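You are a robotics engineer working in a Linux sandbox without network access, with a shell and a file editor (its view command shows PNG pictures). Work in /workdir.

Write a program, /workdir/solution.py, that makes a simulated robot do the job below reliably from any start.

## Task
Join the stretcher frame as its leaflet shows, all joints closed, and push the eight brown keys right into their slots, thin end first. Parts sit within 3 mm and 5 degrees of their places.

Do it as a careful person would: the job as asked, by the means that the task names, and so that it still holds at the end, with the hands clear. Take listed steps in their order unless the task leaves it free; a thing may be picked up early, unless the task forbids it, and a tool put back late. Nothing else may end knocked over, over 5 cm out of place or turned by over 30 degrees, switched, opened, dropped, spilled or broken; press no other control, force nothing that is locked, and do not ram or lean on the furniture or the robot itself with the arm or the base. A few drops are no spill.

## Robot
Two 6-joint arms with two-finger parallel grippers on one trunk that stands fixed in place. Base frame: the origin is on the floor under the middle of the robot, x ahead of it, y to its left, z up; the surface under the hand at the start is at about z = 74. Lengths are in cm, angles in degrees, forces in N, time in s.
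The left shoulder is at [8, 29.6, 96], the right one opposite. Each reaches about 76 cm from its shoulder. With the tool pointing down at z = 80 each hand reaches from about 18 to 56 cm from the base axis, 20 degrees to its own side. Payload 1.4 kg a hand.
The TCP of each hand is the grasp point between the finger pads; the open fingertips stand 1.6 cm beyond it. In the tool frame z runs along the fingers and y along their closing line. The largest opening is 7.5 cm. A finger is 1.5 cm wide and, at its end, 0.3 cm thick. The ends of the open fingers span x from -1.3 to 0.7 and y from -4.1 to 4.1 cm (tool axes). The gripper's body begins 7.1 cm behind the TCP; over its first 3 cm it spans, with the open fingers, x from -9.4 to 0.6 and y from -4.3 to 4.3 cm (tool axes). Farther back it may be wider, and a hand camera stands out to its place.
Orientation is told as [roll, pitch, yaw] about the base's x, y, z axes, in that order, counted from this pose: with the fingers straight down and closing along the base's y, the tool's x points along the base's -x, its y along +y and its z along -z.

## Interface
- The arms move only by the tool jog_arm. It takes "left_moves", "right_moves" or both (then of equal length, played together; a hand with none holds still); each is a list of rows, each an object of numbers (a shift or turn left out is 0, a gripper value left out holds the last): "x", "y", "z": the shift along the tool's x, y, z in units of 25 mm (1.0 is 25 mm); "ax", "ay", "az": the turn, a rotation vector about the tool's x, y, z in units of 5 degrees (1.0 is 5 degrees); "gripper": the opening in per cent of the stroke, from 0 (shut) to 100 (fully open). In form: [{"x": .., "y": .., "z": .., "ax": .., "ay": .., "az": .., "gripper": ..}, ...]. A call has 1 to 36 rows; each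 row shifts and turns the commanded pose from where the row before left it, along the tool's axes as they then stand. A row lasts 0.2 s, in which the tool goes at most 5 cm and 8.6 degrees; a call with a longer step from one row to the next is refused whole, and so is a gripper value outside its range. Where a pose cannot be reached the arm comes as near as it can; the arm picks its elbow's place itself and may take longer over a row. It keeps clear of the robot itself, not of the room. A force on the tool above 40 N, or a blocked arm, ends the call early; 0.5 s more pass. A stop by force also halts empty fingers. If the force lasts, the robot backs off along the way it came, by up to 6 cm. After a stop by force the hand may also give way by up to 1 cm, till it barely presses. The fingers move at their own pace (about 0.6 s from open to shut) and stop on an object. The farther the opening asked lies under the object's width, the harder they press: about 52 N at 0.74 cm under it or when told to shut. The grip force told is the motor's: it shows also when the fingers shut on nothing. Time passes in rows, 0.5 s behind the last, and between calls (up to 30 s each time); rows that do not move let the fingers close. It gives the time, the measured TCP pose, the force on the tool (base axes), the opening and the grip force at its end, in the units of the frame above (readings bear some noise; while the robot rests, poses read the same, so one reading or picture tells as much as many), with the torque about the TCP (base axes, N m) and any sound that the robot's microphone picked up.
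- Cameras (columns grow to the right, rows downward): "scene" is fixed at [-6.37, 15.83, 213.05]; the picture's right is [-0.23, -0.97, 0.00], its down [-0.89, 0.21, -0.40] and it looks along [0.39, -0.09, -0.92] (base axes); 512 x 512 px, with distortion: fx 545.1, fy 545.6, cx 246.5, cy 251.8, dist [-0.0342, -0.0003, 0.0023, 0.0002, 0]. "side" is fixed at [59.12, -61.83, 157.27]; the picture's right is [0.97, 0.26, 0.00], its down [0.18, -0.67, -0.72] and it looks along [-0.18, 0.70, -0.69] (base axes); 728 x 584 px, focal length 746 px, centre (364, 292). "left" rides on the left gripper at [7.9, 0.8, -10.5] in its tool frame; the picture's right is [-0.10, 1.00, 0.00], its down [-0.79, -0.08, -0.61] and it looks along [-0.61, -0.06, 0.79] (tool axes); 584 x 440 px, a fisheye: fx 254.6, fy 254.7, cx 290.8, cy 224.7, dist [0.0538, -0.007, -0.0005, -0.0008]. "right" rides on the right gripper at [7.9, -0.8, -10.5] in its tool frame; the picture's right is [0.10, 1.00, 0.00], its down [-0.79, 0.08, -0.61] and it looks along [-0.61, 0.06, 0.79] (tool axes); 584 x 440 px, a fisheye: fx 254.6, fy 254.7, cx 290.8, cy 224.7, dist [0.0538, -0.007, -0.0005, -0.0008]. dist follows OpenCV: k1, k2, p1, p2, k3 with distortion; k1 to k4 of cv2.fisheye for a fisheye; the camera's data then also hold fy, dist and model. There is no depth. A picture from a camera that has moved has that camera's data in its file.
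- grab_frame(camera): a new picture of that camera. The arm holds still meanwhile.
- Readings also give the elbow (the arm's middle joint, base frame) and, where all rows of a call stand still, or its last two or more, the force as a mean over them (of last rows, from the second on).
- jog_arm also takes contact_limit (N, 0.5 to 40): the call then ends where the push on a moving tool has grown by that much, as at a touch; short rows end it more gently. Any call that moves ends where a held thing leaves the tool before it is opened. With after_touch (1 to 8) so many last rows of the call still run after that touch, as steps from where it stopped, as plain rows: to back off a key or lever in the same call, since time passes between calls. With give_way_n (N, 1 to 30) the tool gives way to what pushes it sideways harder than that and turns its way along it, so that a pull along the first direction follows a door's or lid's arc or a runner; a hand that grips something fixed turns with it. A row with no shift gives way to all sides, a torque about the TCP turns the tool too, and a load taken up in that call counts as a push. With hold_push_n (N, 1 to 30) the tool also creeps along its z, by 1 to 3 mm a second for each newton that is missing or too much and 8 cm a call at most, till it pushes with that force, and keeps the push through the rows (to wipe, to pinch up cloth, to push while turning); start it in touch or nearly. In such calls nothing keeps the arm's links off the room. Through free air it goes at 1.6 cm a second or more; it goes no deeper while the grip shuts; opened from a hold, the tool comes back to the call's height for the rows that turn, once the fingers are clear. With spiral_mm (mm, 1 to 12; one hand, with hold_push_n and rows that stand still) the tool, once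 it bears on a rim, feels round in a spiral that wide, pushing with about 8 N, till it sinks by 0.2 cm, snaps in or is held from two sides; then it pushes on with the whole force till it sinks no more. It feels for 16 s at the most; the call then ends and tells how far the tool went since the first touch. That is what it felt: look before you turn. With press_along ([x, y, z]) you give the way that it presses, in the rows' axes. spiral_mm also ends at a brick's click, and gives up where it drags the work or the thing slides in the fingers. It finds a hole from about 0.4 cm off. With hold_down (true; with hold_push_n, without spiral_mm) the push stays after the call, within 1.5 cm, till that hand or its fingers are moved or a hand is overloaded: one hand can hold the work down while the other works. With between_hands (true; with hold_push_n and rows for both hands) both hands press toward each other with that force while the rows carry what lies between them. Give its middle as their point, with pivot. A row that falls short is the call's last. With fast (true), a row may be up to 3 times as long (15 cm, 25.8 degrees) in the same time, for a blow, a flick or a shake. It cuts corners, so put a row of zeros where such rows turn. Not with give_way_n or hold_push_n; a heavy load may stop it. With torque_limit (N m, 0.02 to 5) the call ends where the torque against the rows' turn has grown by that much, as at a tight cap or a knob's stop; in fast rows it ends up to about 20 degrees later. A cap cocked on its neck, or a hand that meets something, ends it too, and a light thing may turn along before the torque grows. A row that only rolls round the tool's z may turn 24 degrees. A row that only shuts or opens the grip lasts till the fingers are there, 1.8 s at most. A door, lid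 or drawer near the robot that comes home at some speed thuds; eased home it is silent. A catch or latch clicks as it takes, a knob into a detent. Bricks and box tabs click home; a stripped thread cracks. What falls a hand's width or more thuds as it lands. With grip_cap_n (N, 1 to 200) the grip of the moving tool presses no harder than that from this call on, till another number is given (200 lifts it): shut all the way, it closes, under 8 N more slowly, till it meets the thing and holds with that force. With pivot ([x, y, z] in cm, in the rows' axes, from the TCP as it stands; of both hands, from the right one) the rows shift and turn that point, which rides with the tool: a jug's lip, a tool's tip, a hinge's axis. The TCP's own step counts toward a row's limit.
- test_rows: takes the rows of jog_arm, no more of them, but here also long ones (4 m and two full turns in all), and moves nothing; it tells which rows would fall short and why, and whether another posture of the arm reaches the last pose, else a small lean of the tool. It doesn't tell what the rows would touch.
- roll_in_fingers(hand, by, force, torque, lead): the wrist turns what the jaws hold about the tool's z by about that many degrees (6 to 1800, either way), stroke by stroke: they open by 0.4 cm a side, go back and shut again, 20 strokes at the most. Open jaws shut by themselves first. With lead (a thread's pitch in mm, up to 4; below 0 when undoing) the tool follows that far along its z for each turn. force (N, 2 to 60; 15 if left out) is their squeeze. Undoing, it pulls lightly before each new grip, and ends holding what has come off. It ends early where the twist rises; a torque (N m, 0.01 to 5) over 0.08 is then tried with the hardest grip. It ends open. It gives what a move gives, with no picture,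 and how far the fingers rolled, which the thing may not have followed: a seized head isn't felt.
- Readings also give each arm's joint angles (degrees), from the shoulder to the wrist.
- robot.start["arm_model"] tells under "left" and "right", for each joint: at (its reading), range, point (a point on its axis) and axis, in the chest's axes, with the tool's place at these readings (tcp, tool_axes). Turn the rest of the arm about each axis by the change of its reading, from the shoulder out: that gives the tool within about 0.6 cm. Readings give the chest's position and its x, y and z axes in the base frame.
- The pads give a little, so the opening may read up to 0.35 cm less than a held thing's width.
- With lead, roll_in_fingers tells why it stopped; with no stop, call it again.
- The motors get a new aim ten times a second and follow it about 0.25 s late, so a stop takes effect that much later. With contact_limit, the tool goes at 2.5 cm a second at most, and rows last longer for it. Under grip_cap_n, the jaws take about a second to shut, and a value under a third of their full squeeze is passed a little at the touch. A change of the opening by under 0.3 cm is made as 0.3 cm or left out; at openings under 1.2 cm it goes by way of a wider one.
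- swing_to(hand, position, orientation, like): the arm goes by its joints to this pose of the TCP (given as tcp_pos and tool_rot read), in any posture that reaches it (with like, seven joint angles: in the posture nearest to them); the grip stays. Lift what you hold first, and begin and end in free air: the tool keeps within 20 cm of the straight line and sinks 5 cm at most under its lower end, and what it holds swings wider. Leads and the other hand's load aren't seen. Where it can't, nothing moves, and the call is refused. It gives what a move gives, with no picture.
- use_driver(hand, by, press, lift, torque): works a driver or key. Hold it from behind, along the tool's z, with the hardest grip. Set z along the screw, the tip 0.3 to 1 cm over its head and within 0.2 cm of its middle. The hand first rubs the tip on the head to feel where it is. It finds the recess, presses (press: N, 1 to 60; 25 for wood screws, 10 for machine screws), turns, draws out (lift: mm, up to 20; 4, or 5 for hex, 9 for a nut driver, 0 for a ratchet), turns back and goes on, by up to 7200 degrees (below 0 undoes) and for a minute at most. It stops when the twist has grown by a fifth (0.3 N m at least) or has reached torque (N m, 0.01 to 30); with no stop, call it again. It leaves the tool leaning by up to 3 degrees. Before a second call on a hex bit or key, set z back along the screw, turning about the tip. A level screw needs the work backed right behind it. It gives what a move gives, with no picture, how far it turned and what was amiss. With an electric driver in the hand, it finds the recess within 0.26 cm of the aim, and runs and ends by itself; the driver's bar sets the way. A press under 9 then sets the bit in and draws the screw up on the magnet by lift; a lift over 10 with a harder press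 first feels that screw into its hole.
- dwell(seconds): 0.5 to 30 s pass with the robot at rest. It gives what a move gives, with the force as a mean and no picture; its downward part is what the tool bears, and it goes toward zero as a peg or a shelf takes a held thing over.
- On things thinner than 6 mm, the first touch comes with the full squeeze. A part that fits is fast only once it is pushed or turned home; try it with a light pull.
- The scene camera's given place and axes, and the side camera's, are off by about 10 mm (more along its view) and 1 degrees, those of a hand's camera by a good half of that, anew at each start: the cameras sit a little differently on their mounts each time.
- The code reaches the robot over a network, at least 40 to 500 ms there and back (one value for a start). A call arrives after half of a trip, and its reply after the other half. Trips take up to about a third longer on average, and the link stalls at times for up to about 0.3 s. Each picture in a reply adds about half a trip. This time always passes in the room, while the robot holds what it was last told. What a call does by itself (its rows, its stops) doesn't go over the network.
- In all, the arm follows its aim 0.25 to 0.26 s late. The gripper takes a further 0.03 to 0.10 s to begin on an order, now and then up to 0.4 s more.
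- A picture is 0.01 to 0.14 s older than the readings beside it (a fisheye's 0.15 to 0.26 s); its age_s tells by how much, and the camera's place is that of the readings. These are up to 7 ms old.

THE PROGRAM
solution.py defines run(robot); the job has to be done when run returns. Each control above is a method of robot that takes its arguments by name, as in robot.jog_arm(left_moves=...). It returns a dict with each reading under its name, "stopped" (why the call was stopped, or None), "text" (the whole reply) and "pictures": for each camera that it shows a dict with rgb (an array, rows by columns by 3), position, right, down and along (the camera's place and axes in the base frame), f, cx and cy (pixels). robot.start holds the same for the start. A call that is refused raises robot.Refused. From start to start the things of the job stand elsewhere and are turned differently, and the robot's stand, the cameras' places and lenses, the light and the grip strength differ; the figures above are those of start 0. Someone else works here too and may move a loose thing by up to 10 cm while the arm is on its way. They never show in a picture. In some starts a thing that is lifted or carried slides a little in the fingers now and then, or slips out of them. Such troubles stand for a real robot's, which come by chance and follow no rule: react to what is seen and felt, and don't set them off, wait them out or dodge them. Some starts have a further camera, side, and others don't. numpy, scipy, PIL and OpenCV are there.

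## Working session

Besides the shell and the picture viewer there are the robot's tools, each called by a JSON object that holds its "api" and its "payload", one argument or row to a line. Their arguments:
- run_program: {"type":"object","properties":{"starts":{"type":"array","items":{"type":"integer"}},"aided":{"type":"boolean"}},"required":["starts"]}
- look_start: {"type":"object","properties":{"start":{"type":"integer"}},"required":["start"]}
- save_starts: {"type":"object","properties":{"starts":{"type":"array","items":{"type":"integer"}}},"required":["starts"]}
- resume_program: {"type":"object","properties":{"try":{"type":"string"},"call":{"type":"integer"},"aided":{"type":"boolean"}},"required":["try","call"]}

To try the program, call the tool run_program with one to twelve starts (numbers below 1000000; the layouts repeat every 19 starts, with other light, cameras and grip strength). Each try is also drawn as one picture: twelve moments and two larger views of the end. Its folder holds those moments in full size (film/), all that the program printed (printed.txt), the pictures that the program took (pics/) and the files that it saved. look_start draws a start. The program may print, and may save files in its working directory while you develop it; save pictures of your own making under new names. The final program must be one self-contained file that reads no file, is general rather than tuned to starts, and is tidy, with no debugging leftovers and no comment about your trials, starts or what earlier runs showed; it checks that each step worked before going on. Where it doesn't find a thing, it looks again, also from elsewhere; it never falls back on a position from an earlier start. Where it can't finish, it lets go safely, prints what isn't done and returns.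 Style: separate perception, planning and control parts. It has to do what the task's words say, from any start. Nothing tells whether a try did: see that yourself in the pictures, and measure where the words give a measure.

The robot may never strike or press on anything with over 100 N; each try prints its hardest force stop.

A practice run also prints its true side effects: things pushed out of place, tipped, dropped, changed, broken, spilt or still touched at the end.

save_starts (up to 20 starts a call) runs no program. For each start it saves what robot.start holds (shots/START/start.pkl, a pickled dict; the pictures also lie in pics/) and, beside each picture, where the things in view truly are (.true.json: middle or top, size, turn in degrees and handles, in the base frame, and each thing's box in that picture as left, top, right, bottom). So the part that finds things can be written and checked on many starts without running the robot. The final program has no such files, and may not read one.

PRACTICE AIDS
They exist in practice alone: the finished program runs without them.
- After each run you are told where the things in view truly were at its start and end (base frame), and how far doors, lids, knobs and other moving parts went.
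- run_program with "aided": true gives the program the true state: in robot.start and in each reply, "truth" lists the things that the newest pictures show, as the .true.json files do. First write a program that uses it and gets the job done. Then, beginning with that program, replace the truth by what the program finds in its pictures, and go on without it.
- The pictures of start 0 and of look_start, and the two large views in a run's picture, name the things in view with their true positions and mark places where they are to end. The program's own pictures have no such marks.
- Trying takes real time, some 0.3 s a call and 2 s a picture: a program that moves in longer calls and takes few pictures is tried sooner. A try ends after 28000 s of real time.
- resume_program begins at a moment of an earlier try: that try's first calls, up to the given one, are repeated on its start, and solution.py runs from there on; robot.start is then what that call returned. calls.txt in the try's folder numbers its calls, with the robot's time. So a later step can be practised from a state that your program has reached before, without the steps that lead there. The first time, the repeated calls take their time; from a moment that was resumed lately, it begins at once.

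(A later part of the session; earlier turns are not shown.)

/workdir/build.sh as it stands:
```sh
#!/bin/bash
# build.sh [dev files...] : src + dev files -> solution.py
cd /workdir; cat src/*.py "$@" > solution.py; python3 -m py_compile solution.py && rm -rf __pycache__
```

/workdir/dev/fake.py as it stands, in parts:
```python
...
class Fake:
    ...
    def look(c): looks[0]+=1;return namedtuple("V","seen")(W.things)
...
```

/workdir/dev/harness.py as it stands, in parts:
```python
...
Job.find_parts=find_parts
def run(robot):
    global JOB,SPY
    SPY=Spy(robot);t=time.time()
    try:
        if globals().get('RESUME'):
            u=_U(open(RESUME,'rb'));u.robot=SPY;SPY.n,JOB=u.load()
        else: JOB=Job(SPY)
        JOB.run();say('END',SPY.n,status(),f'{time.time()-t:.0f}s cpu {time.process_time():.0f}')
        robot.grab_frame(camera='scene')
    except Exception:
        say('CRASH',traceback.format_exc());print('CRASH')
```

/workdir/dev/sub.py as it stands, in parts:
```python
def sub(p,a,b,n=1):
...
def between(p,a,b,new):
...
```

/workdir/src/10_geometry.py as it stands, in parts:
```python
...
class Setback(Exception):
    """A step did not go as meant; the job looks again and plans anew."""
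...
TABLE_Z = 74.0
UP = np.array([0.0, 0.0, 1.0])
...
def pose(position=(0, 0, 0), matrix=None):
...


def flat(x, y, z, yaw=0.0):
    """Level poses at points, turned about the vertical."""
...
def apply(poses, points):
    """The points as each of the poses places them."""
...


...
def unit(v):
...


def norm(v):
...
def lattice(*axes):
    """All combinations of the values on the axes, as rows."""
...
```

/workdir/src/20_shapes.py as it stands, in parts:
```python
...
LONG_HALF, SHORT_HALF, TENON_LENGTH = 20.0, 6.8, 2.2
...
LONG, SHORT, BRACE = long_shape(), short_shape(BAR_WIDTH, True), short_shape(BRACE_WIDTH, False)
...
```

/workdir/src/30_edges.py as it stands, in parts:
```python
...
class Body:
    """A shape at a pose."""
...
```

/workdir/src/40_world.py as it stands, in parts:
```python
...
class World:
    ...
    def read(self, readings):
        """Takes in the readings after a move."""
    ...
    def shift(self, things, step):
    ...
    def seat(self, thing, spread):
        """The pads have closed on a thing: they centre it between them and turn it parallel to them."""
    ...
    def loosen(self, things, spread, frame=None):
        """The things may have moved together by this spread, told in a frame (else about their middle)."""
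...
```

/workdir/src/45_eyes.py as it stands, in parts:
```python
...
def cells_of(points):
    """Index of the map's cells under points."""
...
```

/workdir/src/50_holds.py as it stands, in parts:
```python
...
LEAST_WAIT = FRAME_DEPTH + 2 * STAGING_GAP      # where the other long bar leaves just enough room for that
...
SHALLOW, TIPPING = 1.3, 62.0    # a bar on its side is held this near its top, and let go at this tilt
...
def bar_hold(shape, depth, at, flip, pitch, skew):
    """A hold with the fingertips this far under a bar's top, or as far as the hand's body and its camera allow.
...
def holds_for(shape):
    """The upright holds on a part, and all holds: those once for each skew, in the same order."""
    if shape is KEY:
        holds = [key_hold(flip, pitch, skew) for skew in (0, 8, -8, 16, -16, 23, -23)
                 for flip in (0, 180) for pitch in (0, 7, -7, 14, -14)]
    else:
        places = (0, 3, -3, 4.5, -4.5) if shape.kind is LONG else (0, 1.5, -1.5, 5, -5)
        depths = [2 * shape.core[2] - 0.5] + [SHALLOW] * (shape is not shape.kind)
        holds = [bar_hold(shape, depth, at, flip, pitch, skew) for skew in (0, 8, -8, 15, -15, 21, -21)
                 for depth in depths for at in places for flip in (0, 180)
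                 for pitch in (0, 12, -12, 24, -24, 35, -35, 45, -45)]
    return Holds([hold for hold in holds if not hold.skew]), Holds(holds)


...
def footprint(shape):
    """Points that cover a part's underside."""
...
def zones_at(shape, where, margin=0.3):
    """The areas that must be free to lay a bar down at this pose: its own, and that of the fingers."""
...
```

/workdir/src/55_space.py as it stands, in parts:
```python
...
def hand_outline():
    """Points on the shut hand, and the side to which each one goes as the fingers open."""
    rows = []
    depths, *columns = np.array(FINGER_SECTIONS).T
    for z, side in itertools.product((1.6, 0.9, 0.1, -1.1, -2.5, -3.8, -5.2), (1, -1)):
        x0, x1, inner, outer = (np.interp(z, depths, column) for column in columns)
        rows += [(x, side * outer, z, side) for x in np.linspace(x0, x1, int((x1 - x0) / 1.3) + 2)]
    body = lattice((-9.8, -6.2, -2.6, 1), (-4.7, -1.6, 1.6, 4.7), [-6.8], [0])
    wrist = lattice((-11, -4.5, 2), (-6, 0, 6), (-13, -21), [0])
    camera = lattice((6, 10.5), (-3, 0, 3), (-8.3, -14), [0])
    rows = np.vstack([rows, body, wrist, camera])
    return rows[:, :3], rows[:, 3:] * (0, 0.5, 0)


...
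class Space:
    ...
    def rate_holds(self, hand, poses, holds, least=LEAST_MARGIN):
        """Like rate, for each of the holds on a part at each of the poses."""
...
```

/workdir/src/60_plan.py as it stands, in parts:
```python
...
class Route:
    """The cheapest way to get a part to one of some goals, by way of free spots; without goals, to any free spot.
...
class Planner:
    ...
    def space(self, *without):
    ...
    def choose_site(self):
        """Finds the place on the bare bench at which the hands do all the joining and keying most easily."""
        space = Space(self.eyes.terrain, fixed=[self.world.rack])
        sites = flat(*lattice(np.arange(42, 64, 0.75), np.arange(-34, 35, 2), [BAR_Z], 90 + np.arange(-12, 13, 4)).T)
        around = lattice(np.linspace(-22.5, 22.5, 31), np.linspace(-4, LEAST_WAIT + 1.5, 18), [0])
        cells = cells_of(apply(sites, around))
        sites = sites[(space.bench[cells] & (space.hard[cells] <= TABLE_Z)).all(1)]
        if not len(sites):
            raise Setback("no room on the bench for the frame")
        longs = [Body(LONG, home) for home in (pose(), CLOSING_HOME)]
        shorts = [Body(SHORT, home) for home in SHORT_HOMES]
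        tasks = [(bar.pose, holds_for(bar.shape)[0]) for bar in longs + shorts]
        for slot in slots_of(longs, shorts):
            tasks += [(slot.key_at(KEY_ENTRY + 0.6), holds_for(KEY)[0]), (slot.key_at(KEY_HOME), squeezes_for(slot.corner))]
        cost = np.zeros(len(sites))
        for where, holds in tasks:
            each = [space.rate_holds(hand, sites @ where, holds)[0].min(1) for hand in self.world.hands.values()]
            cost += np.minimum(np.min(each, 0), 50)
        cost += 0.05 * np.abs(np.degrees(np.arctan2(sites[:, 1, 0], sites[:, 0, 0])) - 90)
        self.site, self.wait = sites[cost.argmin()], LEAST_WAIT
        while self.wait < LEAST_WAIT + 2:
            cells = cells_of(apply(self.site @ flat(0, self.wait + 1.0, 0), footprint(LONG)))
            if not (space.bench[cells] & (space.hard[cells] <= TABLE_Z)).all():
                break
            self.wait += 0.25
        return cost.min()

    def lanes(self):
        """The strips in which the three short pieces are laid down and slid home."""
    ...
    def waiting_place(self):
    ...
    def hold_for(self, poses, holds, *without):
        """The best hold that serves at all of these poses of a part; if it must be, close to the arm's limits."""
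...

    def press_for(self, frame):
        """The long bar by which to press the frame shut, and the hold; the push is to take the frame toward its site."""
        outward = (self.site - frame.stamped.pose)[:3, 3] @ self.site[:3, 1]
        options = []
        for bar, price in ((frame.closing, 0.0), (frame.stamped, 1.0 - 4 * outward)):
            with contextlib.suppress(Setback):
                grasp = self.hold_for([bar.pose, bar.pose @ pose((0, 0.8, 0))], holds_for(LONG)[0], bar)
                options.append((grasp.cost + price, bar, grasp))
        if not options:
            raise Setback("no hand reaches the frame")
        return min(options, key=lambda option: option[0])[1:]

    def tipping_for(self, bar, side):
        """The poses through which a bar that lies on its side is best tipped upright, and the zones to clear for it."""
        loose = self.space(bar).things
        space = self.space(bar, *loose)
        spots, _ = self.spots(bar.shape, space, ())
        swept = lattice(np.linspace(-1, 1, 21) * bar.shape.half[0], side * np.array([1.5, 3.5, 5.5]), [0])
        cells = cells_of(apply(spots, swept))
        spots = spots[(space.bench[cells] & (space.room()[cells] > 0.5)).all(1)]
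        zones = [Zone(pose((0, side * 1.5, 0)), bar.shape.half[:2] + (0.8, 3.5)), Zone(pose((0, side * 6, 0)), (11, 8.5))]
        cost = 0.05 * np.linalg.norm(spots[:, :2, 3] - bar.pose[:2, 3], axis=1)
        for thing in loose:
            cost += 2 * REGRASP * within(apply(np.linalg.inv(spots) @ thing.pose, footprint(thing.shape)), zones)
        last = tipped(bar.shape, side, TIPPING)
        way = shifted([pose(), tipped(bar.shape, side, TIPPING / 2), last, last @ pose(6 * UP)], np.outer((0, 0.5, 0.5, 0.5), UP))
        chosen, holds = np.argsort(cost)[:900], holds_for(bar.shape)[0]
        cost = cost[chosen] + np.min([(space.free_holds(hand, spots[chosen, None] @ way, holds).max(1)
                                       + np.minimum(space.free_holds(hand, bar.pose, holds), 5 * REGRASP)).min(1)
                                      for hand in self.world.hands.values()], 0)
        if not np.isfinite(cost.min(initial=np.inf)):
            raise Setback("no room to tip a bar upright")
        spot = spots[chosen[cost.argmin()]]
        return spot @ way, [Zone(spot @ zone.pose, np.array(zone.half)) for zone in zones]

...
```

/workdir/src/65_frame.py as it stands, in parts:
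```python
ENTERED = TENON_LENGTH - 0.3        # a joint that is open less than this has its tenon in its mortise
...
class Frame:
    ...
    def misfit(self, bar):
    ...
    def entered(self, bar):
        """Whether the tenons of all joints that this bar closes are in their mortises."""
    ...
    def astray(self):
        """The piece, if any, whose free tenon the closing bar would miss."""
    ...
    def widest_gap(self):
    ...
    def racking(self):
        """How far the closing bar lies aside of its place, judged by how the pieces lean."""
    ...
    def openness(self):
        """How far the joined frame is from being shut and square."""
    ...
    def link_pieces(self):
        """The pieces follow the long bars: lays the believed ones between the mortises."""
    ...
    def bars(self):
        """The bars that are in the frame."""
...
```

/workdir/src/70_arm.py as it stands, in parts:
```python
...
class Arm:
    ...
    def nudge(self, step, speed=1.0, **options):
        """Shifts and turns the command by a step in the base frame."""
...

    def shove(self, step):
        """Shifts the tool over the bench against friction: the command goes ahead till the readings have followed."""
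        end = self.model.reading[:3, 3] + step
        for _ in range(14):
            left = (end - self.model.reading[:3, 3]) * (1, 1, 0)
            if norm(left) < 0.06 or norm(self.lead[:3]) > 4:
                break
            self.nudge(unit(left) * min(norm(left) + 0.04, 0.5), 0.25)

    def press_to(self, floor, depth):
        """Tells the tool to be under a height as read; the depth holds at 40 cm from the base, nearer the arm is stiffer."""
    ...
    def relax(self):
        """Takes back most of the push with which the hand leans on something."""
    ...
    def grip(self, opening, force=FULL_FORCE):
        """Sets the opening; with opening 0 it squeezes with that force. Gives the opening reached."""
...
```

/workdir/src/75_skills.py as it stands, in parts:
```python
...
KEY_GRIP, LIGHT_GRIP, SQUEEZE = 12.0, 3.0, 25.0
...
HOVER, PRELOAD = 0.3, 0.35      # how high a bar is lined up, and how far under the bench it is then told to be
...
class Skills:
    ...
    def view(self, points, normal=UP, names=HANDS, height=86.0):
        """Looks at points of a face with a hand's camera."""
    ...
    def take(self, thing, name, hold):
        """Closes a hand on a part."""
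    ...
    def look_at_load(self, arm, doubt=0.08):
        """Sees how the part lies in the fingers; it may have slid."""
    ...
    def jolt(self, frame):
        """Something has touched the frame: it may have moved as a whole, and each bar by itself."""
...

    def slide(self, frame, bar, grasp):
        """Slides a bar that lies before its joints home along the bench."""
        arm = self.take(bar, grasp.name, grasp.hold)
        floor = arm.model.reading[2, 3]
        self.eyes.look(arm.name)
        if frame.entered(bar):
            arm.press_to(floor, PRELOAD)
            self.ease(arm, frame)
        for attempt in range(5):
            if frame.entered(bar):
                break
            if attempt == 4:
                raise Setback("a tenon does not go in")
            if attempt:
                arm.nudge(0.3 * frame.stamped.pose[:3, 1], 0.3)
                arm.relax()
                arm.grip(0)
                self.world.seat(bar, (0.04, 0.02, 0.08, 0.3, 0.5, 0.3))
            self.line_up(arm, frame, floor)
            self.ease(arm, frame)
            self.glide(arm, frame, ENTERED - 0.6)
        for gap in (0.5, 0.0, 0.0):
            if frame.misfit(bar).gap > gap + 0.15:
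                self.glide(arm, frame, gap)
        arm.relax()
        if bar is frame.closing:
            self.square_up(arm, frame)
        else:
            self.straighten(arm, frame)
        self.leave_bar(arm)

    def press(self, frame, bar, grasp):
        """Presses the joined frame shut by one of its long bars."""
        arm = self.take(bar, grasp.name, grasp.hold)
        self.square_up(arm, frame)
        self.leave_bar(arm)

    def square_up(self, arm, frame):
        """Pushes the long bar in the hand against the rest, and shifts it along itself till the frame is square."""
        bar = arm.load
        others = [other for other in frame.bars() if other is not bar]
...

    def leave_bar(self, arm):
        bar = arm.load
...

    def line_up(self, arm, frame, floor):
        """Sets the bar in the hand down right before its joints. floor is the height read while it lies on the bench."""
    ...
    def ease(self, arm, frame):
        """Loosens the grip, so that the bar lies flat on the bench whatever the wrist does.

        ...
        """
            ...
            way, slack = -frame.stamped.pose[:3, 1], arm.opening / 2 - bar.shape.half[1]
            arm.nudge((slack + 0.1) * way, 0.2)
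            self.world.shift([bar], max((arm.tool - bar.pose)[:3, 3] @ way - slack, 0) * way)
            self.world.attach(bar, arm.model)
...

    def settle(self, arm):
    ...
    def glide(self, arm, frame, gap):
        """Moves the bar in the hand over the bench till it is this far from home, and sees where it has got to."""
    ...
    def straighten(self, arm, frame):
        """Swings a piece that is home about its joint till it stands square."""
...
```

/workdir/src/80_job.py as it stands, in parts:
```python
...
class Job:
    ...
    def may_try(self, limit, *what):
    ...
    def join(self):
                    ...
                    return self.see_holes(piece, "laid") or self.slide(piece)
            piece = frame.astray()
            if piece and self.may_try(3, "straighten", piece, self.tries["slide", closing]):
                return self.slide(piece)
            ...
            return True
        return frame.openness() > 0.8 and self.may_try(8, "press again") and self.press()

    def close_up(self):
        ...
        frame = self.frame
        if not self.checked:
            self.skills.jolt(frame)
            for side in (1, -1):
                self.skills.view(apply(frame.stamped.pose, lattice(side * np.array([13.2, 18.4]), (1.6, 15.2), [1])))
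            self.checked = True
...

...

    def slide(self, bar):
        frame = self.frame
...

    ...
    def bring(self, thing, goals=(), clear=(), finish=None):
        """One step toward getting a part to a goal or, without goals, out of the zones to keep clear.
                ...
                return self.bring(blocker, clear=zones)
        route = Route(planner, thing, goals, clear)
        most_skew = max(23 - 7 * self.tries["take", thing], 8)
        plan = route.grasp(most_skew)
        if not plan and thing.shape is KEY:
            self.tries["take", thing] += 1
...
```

```bash
cd /workdir && rm -rf /tmp/src_before && cp -r src /tmp/src_before && cat dev/sub.py && cat > /tmp/e1.py <<'E'
exec(open('/workdir/dev/sub.py').read())
# hand outline: denser along the fingers' slanting backs
sub('55','''    for z, side in itertools.product((1.6, 0.9, 0.1, -1.1, -2.5, -3.8, -5.2), (1, -1)):
        x0, x1, inner, outer = (np.interp(z, depths, column) for column in columns)
        rows += [(x, side * outer, z, side) for x in np.linspace(x0, x1, int((x1 - x0) / 1.3) + 2)]
''','''    for (k, z), side in itertools.product(enumerate((1.6, 1.3, 0.9, 0.5, 0.1, -0.5, -1.1, -1.8, -2.5, -3.2, -3.8, -4.5, -5.2)), (1, -1)):
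        x0, x1, inner, outer = (np.interp(z, depths, column) for column in columns)
        rows += [(x, side * outer, z, side) for x in np.linspace(x0, x1, 1 if k % 2 else int((x1 - x0) / 1.3) + 2)]
''')
sub('50','''        depths = [2 * shape.core[2] - 0.5] + [SHALLOW] * (shape is not shape.kind)
        holds = [bar_hold(shape, depth, at, flip, pitch, skew) for skew in (0, 8, -8, 15, -15, 21, -21)
                 for depth in depths for at in places for flip in (0, 180)
''','''        shallow = [SHALLOW] * (shape is not shape.kind)
        holds = [bar_hold(shape, depth, at, flip, pitch, skew) for skew in (0, 8, -8, 15, -15, 21, -21)
                 for depth in [2 * shape.core[2] - (0.5 if skew else 0.7)] + shallow for at in places for flip in (0, 180)
''')
# one-sided shove
sub('70','''    def shove(self, step):
        """Shifts the tool over the bench against friction: the command goes ahead till the readings have followed."""
        end = self.model.reading[:3, 3] + step
        for _ in range(14):
            left = (end - self.model.reading[:3, 3]) * (1, 1, 0)
''','''    def shove(self, step, onward=np.zeros(3)):
        """Shifts the tool over the bench against friction: the command goes ahead till the readings have followed.

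        In the direction onward the tool may overshoot; it isn't drawn back.
        """
        end = self.model.reading[:3, 3] + step
        for _ in range(14):
            left = (end - self.model.reading[:3, 3]) * (1, 1, 0)
            left -= min(left @ onward, 0) * onward
''')
between('75','    def slide(self, frame, bar, grasp):','    def leave_bar(','''    def slide(self, frame, bar, grasp):
        """Slides a bar that lies before its joints home along the bench."""
        arm = self.take(bar, grasp.name, grasp.hold)
        floor = arm.model.reading[2, 3]
        self.eyes.look(arm.name)
        if frame.entered(bar):
            arm.press_to(floor, PRELOAD)
            self.ease(arm, frame)
        else:
            self.thread(arm, frame, floor)
        for gap in (0.5, 0.0, 0.0):
            before = frame.misfit(bar).gap
            if before > gap + 0.25:
                self.glide(arm, frame, gap)
                if frame.misfit(bar).gap > max(before - 0.15, 0.7):
                    break
        arm.relax()
        if bar is frame.closing:
            self.square_up(arm, frame)
        else:
            self.straighten(arm, frame)
        self.leave_bar(arm)

    def thread(self, arm, frame, floor):
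        """Gets the tenons into the mortises; where one misses, it draws the bar in the hand back and tries anew."""
        bar = arm.load
        for _ in range(2 if bar is frame.closing else 4):
            self.line_up(arm, frame, floor)
            self.ease(arm, frame)
            self.glide(arm, frame, ENTERED - 0.6)
            if not frame.entered(bar) and frame.misfit(bar).gap < ENTERED:
                self.glide(arm, frame, 0.7)
            if frame.entered(bar):
                return
            slack = max(arm.opening - 2 * bar.shape.core[1], 0)
            arm.relax()
            arm.shove((max(TENON_LENGTH + 0.2 - frame.misfit(bar).gap, 0.2) + slack) * frame.stamped.pose[:3, 1])
            arm.relax()
            arm.grip(0)
            self.world.seat(bar, (0.04, 0.02, 0.08, 0.3, 0.5, 0.3))
            self.jolt(frame)
            self.world.loosen(frame.pieces, (0.1, 0.3, 0, 0, 0, 1), frame.stamped.pose)
            self.look_at_load(arm)
        raise Setback("a tenon does not go in")

    def press(self, frame, bar, grasp, farther):
        """Presses the joined frame shut by one of its long bars, and pushes it so much farther."""
        arm = self.take(bar, grasp.name, grasp.hold)
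        self.square_up(arm, frame, farther)
        self.leave_bar(arm)

    def square_up(self, arm, frame, farther=0.0):
        """Pushes the long bar in the hand against the rest, and shifts it along itself till the frame is square."""
        bar = arm.load
        others = [other for other in frame.bars() if other is not bar]
        arm.grip(0, LIGHT_GRIP)
        self.world.seat(bar, (0.04, 0.02, 0.08, 0.3, 0.5, 0.3))
        self.settle(arm)
        push = max(frame.widest_gap(), 0) + 0.1 + farther
        for _ in range(5 + int(farther)):
            arm.shove(bar.pose[:3, :3] @ (frame.racking(), min(push, 1.0), 0), bar.pose[:3, 1])
            self.settle(arm)
            self.world.shift(others, max(-frame.misfit(frame.closing).gap, 0) * bar.pose[:3, 1])
            frame.link_pieces()
            self.world.loosen(others, (0.15, 0.2, 0, 0, 0, 0.6), bar.pose)
            for piece in frame.pieces:
                self.world.loosen([piece], (0.05, 0.1, 0, 0, 0, 1.0), piece.pose)
            self.jolt(frame)
            self.eyes.look(arm.name)
            push = max(push - 1.0, 0.05)
            if any(other.lost for other in others):
                raise Setback("the frame has moved")
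            if abs(frame.racking()) < 0.08 and push < 0.1:
                break
        arm.relax()

''')
sub('75','''            arm.nudge((slack + 0.1) * way, 0.2)
''','''            arm.nudge((slack + 0.1) * way + HOVER * UP, 0.2)
''')
sub('60','''        tasks = [(bar.pose, holds_for(bar.shape)[0]) for bar in longs + shorts]
''','''        tasks = [(bar.pose, holds_for(bar.shape)[0]) for bar in longs + shorts + [Body(LONG, flat(0, LEAST_WAIT, 0, 180))]]
''')
between('60','        while self.wait < LEAST_WAIT + 2:','        return cost.min()','''        while self.wait < LEAST_WAIT + 2:
            beyond = self.waiting_place() @ pose((0, -0.5, 0))
            cells = cells_of(apply(beyond @ pose((0, -0.5, 0)), footprint(LONG)))
            reached = min(space.rate_holds(hand, beyond, holds_for(LONG)[0])[0].min() for hand in self.world.hands.values())
            if not (space.bench[cells] & (space.hard[cells] <= TABLE_Z)).all() or reached > 3:
                break
            self.wait += 0.25
''')
between('60','    def press_for(self, frame):','    def tipping_for(','''    def drift(self, frame):
        """How far the frame has been pushed beyond its site, to the stamped bar's side."""
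        return (self.site - frame.stamped.pose)[:3, 3] @ self.site[:3, 1]

    def press_for(self, frame):
        """The long bar by which to press the frame shut, the hold, and how far to push on toward the site."""
        drift, options = self.drift(frame), []
        for bar, side, price in ((frame.closing, -1, 0.0), (frame.stamped, 1, 1.0 - 4 * drift)):
            farther = np.clip(side * drift - 1.0, 0, 4)
            with contextlib.suppress(Setback):
                grasp = self.hold_for([bar.pose, bar.pose @ pose((0, 0.8 + farther, 0))], holds_for(LONG)[0], bar)
                options.append((grasp.cost + price, bar, grasp, farther))
        if not options:
            raise Setback("no hand reaches the frame")
        return min(options, key=lambda option: option[0])[1:]

''')
sub('80','''            piece = frame.astray()
''','''            if not self.checked:
                return self.look_over()
            piece = frame.astray()
''')
between('80','        return frame.openness() > 0.8 and','    def slide(self, bar):','''        amiss = frame.openness() > 0.8 or abs(planner.drift(frame)) > 3
        return amiss and self.may_try(8, "press again") and self.press()

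    def look_over(self):
        """Looks over the frame, one end after the other."""
        self.skills.jolt(self.frame)
        for side in (1, -1):
            self.skills.view(apply(self.frame.stamped.pose, lattice(side * np.array([13.2, 18.4]), (1.6, 15.2), [1])))
        self.checked = True
        return True

    def close_up(self):
        """Presses the frame shut if a joint is seen to be open."""
        if not self.checked:
            return self.look_over()
        allowed = 0.18 + 0.02 * self.tries["press", self.keying]
        return self.frame.openness() > allowed and self.may_try(5, "press", self.keying) and self.press()

    def press(self):
        self.checked = False
        bar, grasp, farther = self.planner.press_for(self.frame)
        if grasp.blockers:
            return self.bring(grasp.blockers[0], clear=zones_at(LONG, bar.pose, 1.0))
        self.skills.press(self.frame, bar, grasp, farther)
        return True

''')
sub('80','''        route = Route(planner, thing, goals, clear)
''','''        route = Route(planner, thing, goals, clear)
        if not np.isfinite(route.onward).any():
            raise Setback("no hand reaches the place for a part")
''')
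E
python3 /tmp/e1.py && diff <(cat /tmp/src_before/*.py) <(cat src/*.py) | grep -c '^[<>]'; cat dev/all.sh; sed -n 1,200p dev/fake.py | cut -c1-220
```

```text
def sub(p,a,b,n=1):
    import glob
    p=glob.glob('/workdir/src/'+p+'*')[0];s=open(p).read();assert s.count(a)>=1,('MISSING',a);assert n!=1 or s.count(a)==1,('MANY',a);open(p,'w').write(s.replace(a,b))
def between(p,a,b,new):
    import glob
    p=glob.glob('/workdir/src/'+p+'*')[0];s=open(p).read();i=s.index(a);j=s.index(b,i) if b else len(s);open(p,'w').write(s[:i]+new+s[j:])
129
cd /workdir/dev; (OMP_NUM_THREADS=1 timeout 560 python3 fake.py 0 1 2 3 4 5 6 7 8 9 > /tmp/a.txt 2>&1 & OMP_NUM_THREADS=1 timeout 560 python3 fake.py 10 11 12 13 14 15 16 17 18 > /tmp/b.txt 2>&1; wait); cat /tmp/a.txt /tmp/b.txt | sed 's/ site.*takes/ takes/' | cut -c1-170 | uniq | awk '/^  DROPPED|^  DRAG/{printf "%s",$0;next}{print}'
"""Offline test of planner + job logic: perfect arms, no pictures."""
import sys;sys.path.insert(0,'/workdir/dev')
from lib import *
import traceback
class Fake:
    class Refused(Exception): pass
    def __init__(s,W):
        s.W=W;s.p={h:W.hands[h].reading.copy() for h in HANDS};s.w={h:7.5 for h in HANDS};s.n=0;s.rows=0;s.minm=99
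    def jog_arm(s,**k):
        s.n+=1;h='left' if 'left_moves' in k else 'right';K=s.W.hands[h].kinematics;stop=None
        for r in k[h+'_moves']:
            s.rows+=1
            v=np.array([r.get(a,0) for a in('x','y','z','ax','ay','az')])
            assert norm(v[:3])<=2 and norm(v[3:])<=1.72,r
            s.p[h]=s.p[h]@pose(2.5*v[:3],rot(5*v[3:]))
            j=K.solve(s.p[h]);m=np.minimum(j-K.range[:,0],K.range[:,1]-j).min()
            if m<0 or j[2]<32: print('   LIMIT',h,j,s.p[h][:3,3])
            if 'gripper' in r:
                s.w[h]=r['gripper']*.075
                if s.w[h]==0:
                    T=s.W.hands[h].tool
                    if s.mode=='squeeze': s.w[h]=5.7
                    elif s.thing is not None: s.w[h]=2*s.thing.shape.core[1]-.04
        o={'stopped':stop}
        for a in HANDS:
            o[a+'_tcp_pos']=s.p[a][:3,3];o[a+'_tool_rot']=Rotation.from_matrix(s.p[a][:3,:3]@TOOL_DOWN).as_euler('xyz',degrees=True);o[a+'_grip_width']=s.w[a]
        return o
def pp(p): return f'({p[0,3]:.1f},{p[1,3]:.1f},{yaw_of(p):.0f})'
def nm(W,t): return {LONG:'L',SHORT:'s',BRACE:'b',KEY:'k',RACK:'r'}[t.shape.kind].replace('L','S' if t is max(W.longs,key=lambda b:b.stamp) else 'L')+str(W.all.index(t))
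def hd(h):
    z=h.tool[:3,2];return f'at{h.tool[0,3]+1.6*z[0]:.0f} p{np.degrees(np.arcsin(z[0])):.0f} sk{h.skew}'
def go(n,verbose):
    E=load_eyes(n);W=E.world;R=Fake(W);R.mode=None;R.thing=None
    J=Job.__new__(Job);J.eyes,J.world,J.planner=E,W,Planner(E);J.skills=Skills(R,J.planner);J.tries=Counter();J.frame=None;J.checked=J.keying=False;J.tip_sides={}
    looks=[0];ev=[]
    for t_ in W.all: t_.host=None
    def look(c): looks[0]+=1;return namedtuple("V","seen")(W.things)
    E.look=look;E.survey=lambda:None
    for b in W.longs+W.pieces:
        if b.facing<1.5:
            tr=[true_pose(t) for t in pickle.load(open(f'/workdir/recs/{n}.pkl','rb'))[1][0][2]['truth']]
            p=min((p for k,p in tr if k),key=lambda p:norm(p[:2,3]-b.pose[:2,3]))
            if p[:3,0]@b.pose[:3,0]<0: b.pose=b.pose@flat(0,0,0,180)
            b.facing=2
    S=J.skills
    def wrapf(name,f):
        o=getattr(S,name)
        def g(*a,**k):
            t=f(*a);ev.append(t)
            if verbose and t: print('  ',t,flush=True)
            return o(*a,**k)
        setattr(S,name,g)
    def tk(t,h,hold): R.mode=None;R.thing=t;return f'{h[0]}:{nm(W,t)}{pp(t.pose)} {hd(hold)}'
    def sq(f,s,k,g): R.mode='squeeze';return f'{g.name[0]}:sq'
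    def pl(b,p): R.mode=None;R.thing=None;return f'{p.name[0]}:PULL {nm(W,b)}{pp(b.pose)} {hd(p.hold)} {p.length}'
    wrapf('take',tk);wrapf('squeeze',sq);wrapf('pull',pl);wrapf('lay',lambda a,w:f'>{pp(w)}');wrapf('slide',lambda *a:'slide');wrapf('enter',lambda *a:'>in')
    on=J.note
    def note(e):
        ev.append('SETBACK '+str(e));str(e)=='dropped' or print('  SETBACK',e,ev[-3:-1],traceback.extract_tb(e.__traceback__)[-1].name,flush=True)
        if J.tries['setback',]>4: raise GiveUp(e)
        on(e)
    J.note=note
    if os.environ.get('ROLL'):
        J.planner.choose_site();b=W.all[int(os.environ['ROLL'])];b.shape=ROLLED[b.shape];b.pose=level(b.pose,rest_height(b.shape))
        sys.modules['lib'].holes_on_top=lambda v,b:n%2
        wrapf('tip_over',lambda a,w:f'TIP {pp(w)}')
        def stop(): raise GiveUp([e for e in ev])
        J.join=stop
    if os.environ.get('DROP'):
        cnt=[int(os.environ['DROP'])];oc=S.carry;kind=os.environ.get('KIND','bar')
        sys.modules['lib'].holes_on_top=lambda v,b:n%2
        wrapf('tip_over',lambda a,w:f'TIP {pp(w)}')
        def dg(k,g,st): R.mode=None;R.thing=None;print('  DRAG',pp(k.pose),st,flush=True);return 'DRAG'
        wrapf('drag',dg)
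        def carry(arm,path):
            b=arm.load
            if (b.shape is KEY)==(kind=='key'):
                cnt[0]-=1
                if cnt[0]<=0 and cnt[0]>-50:
                    for i in np.random.default_rng(n).permutation(len(path)) if kind!='key' else range(len(path)-1,0,-1):
                        sh=ROLLED.get(b.shape,KEY);w=level(path[i]@b.grip,rest_height(sh));sp=J.planner.space(b);c=cells_of(apply(w,footprint(sh)))
                        rm=sp.room()[c].min()
                        if rm>0 and (kind!='key' or rm<.6):
                            arm.move(*path[:i+1]);W.detach(b);b.shape=sh;b.pose=w;cnt[0]=-99;print('  DROPPED',nm(W,b),pp(w),flush=True);raise Setback('dropped')
            oc(arm,path)
        S.carry=carry
    t=time.time();J.run()
    print(n-19,f'site {pp(J.planner.site)} calls {R.n} looks {looks[0]} rows {R.rows} {time.time()-t:.0f}s takes',sum(':' in e and 'sq' not in e for e in ev),'pulls',sum('PULL' in e for e in ev),'tips',sum('TIP' in e for
if __name__=='__main__':
    for a in sys.argv[1:]: go(int(a)+19,len(sys.argv)==2)
```

```bash
cd /workdir && sed -i 's/^        robot.grab_frame(camera=.scene.)$/        tr=robot.grab_frame(camera="scene").get("truth")\n        if tr: say("TRUE",verdict(tr))/' dev/harness.py && python3 - <<'E'
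s=open('/workdir/dev/harness.py').read()
s=s.replace("def run(robot):","""def verdict(tr):
    g=lambda w:[np.array(x['centre'][:2]) for x in tr if w(x['name'])]
    try:
        S,=g(lambda n:'stamped' in n);L,=g(lambda n:n.startswith('long'));a,b=g(lambda n:'short' in n);u=unit(a-b)
        return f'gap {norm(L-S)-16.8:.2f} rack {(L-S)@u:.2f}'
    except Exception as e: return repr(e)
def run(robot):""")
open('/workdir/dev/harness.py','w').write(s)
E
cat dev/s.sh; ./build.sh && bash dev/all.sh
```

```text
#!/bin/bash
# s.sh run : one line per run, with distinct setbacks
for d in /workdir/runs/$1*; do echo "== $(basename $d) $(grep -E '^(END|CRASH)' $d/log.txt | cut -c1-210)"; grep '^SETBACK' $d/log.txt | sed "s/, 'g'//g; s/'//g" | awk '{n=$2;$1="";$2="";k=substr($0,1,60) substr($0,index($0,"["));if(!(k in c)){o[++m]=k};c[k]++;if(c[k]<5)a[k]=a[k]" "n} END{for(i=1;i<=m;i++)print "   " c[o[i]]"x @"a[o[i]]":" o[i]}' | cut -c1-200; done
0 takes 28 pulls 0 tips 0
1 takes 28 pulls 1 tips 0
2 takes 22 pulls 0 tips 0
3 takes 22 pulls 0 tips 0
4 takes 26 pulls 0 tips 0
5 takes 29 pulls 2 tips 0
6 takes 28 pulls 0 tips 0
7 takes 29 pulls 0 tips 0
8 takes 23 pulls 0 tips 0
9 takes 28 pulls 0 tips 0
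10 takes 27 pulls 0 tips 0
11 takes 27 pulls 0 tips 0
12 takes 26 pulls 0 tips 0
13 takes 23 pulls 1 tips 0
14 takes 27 pulls 0 tips 0
15 takes 28 pulls 1 tips 0
16 takes 25 pulls 1 tips 0
17 takes 28 pulls 0 tips 0
18 takes 24 pulls 0 tips 0
```

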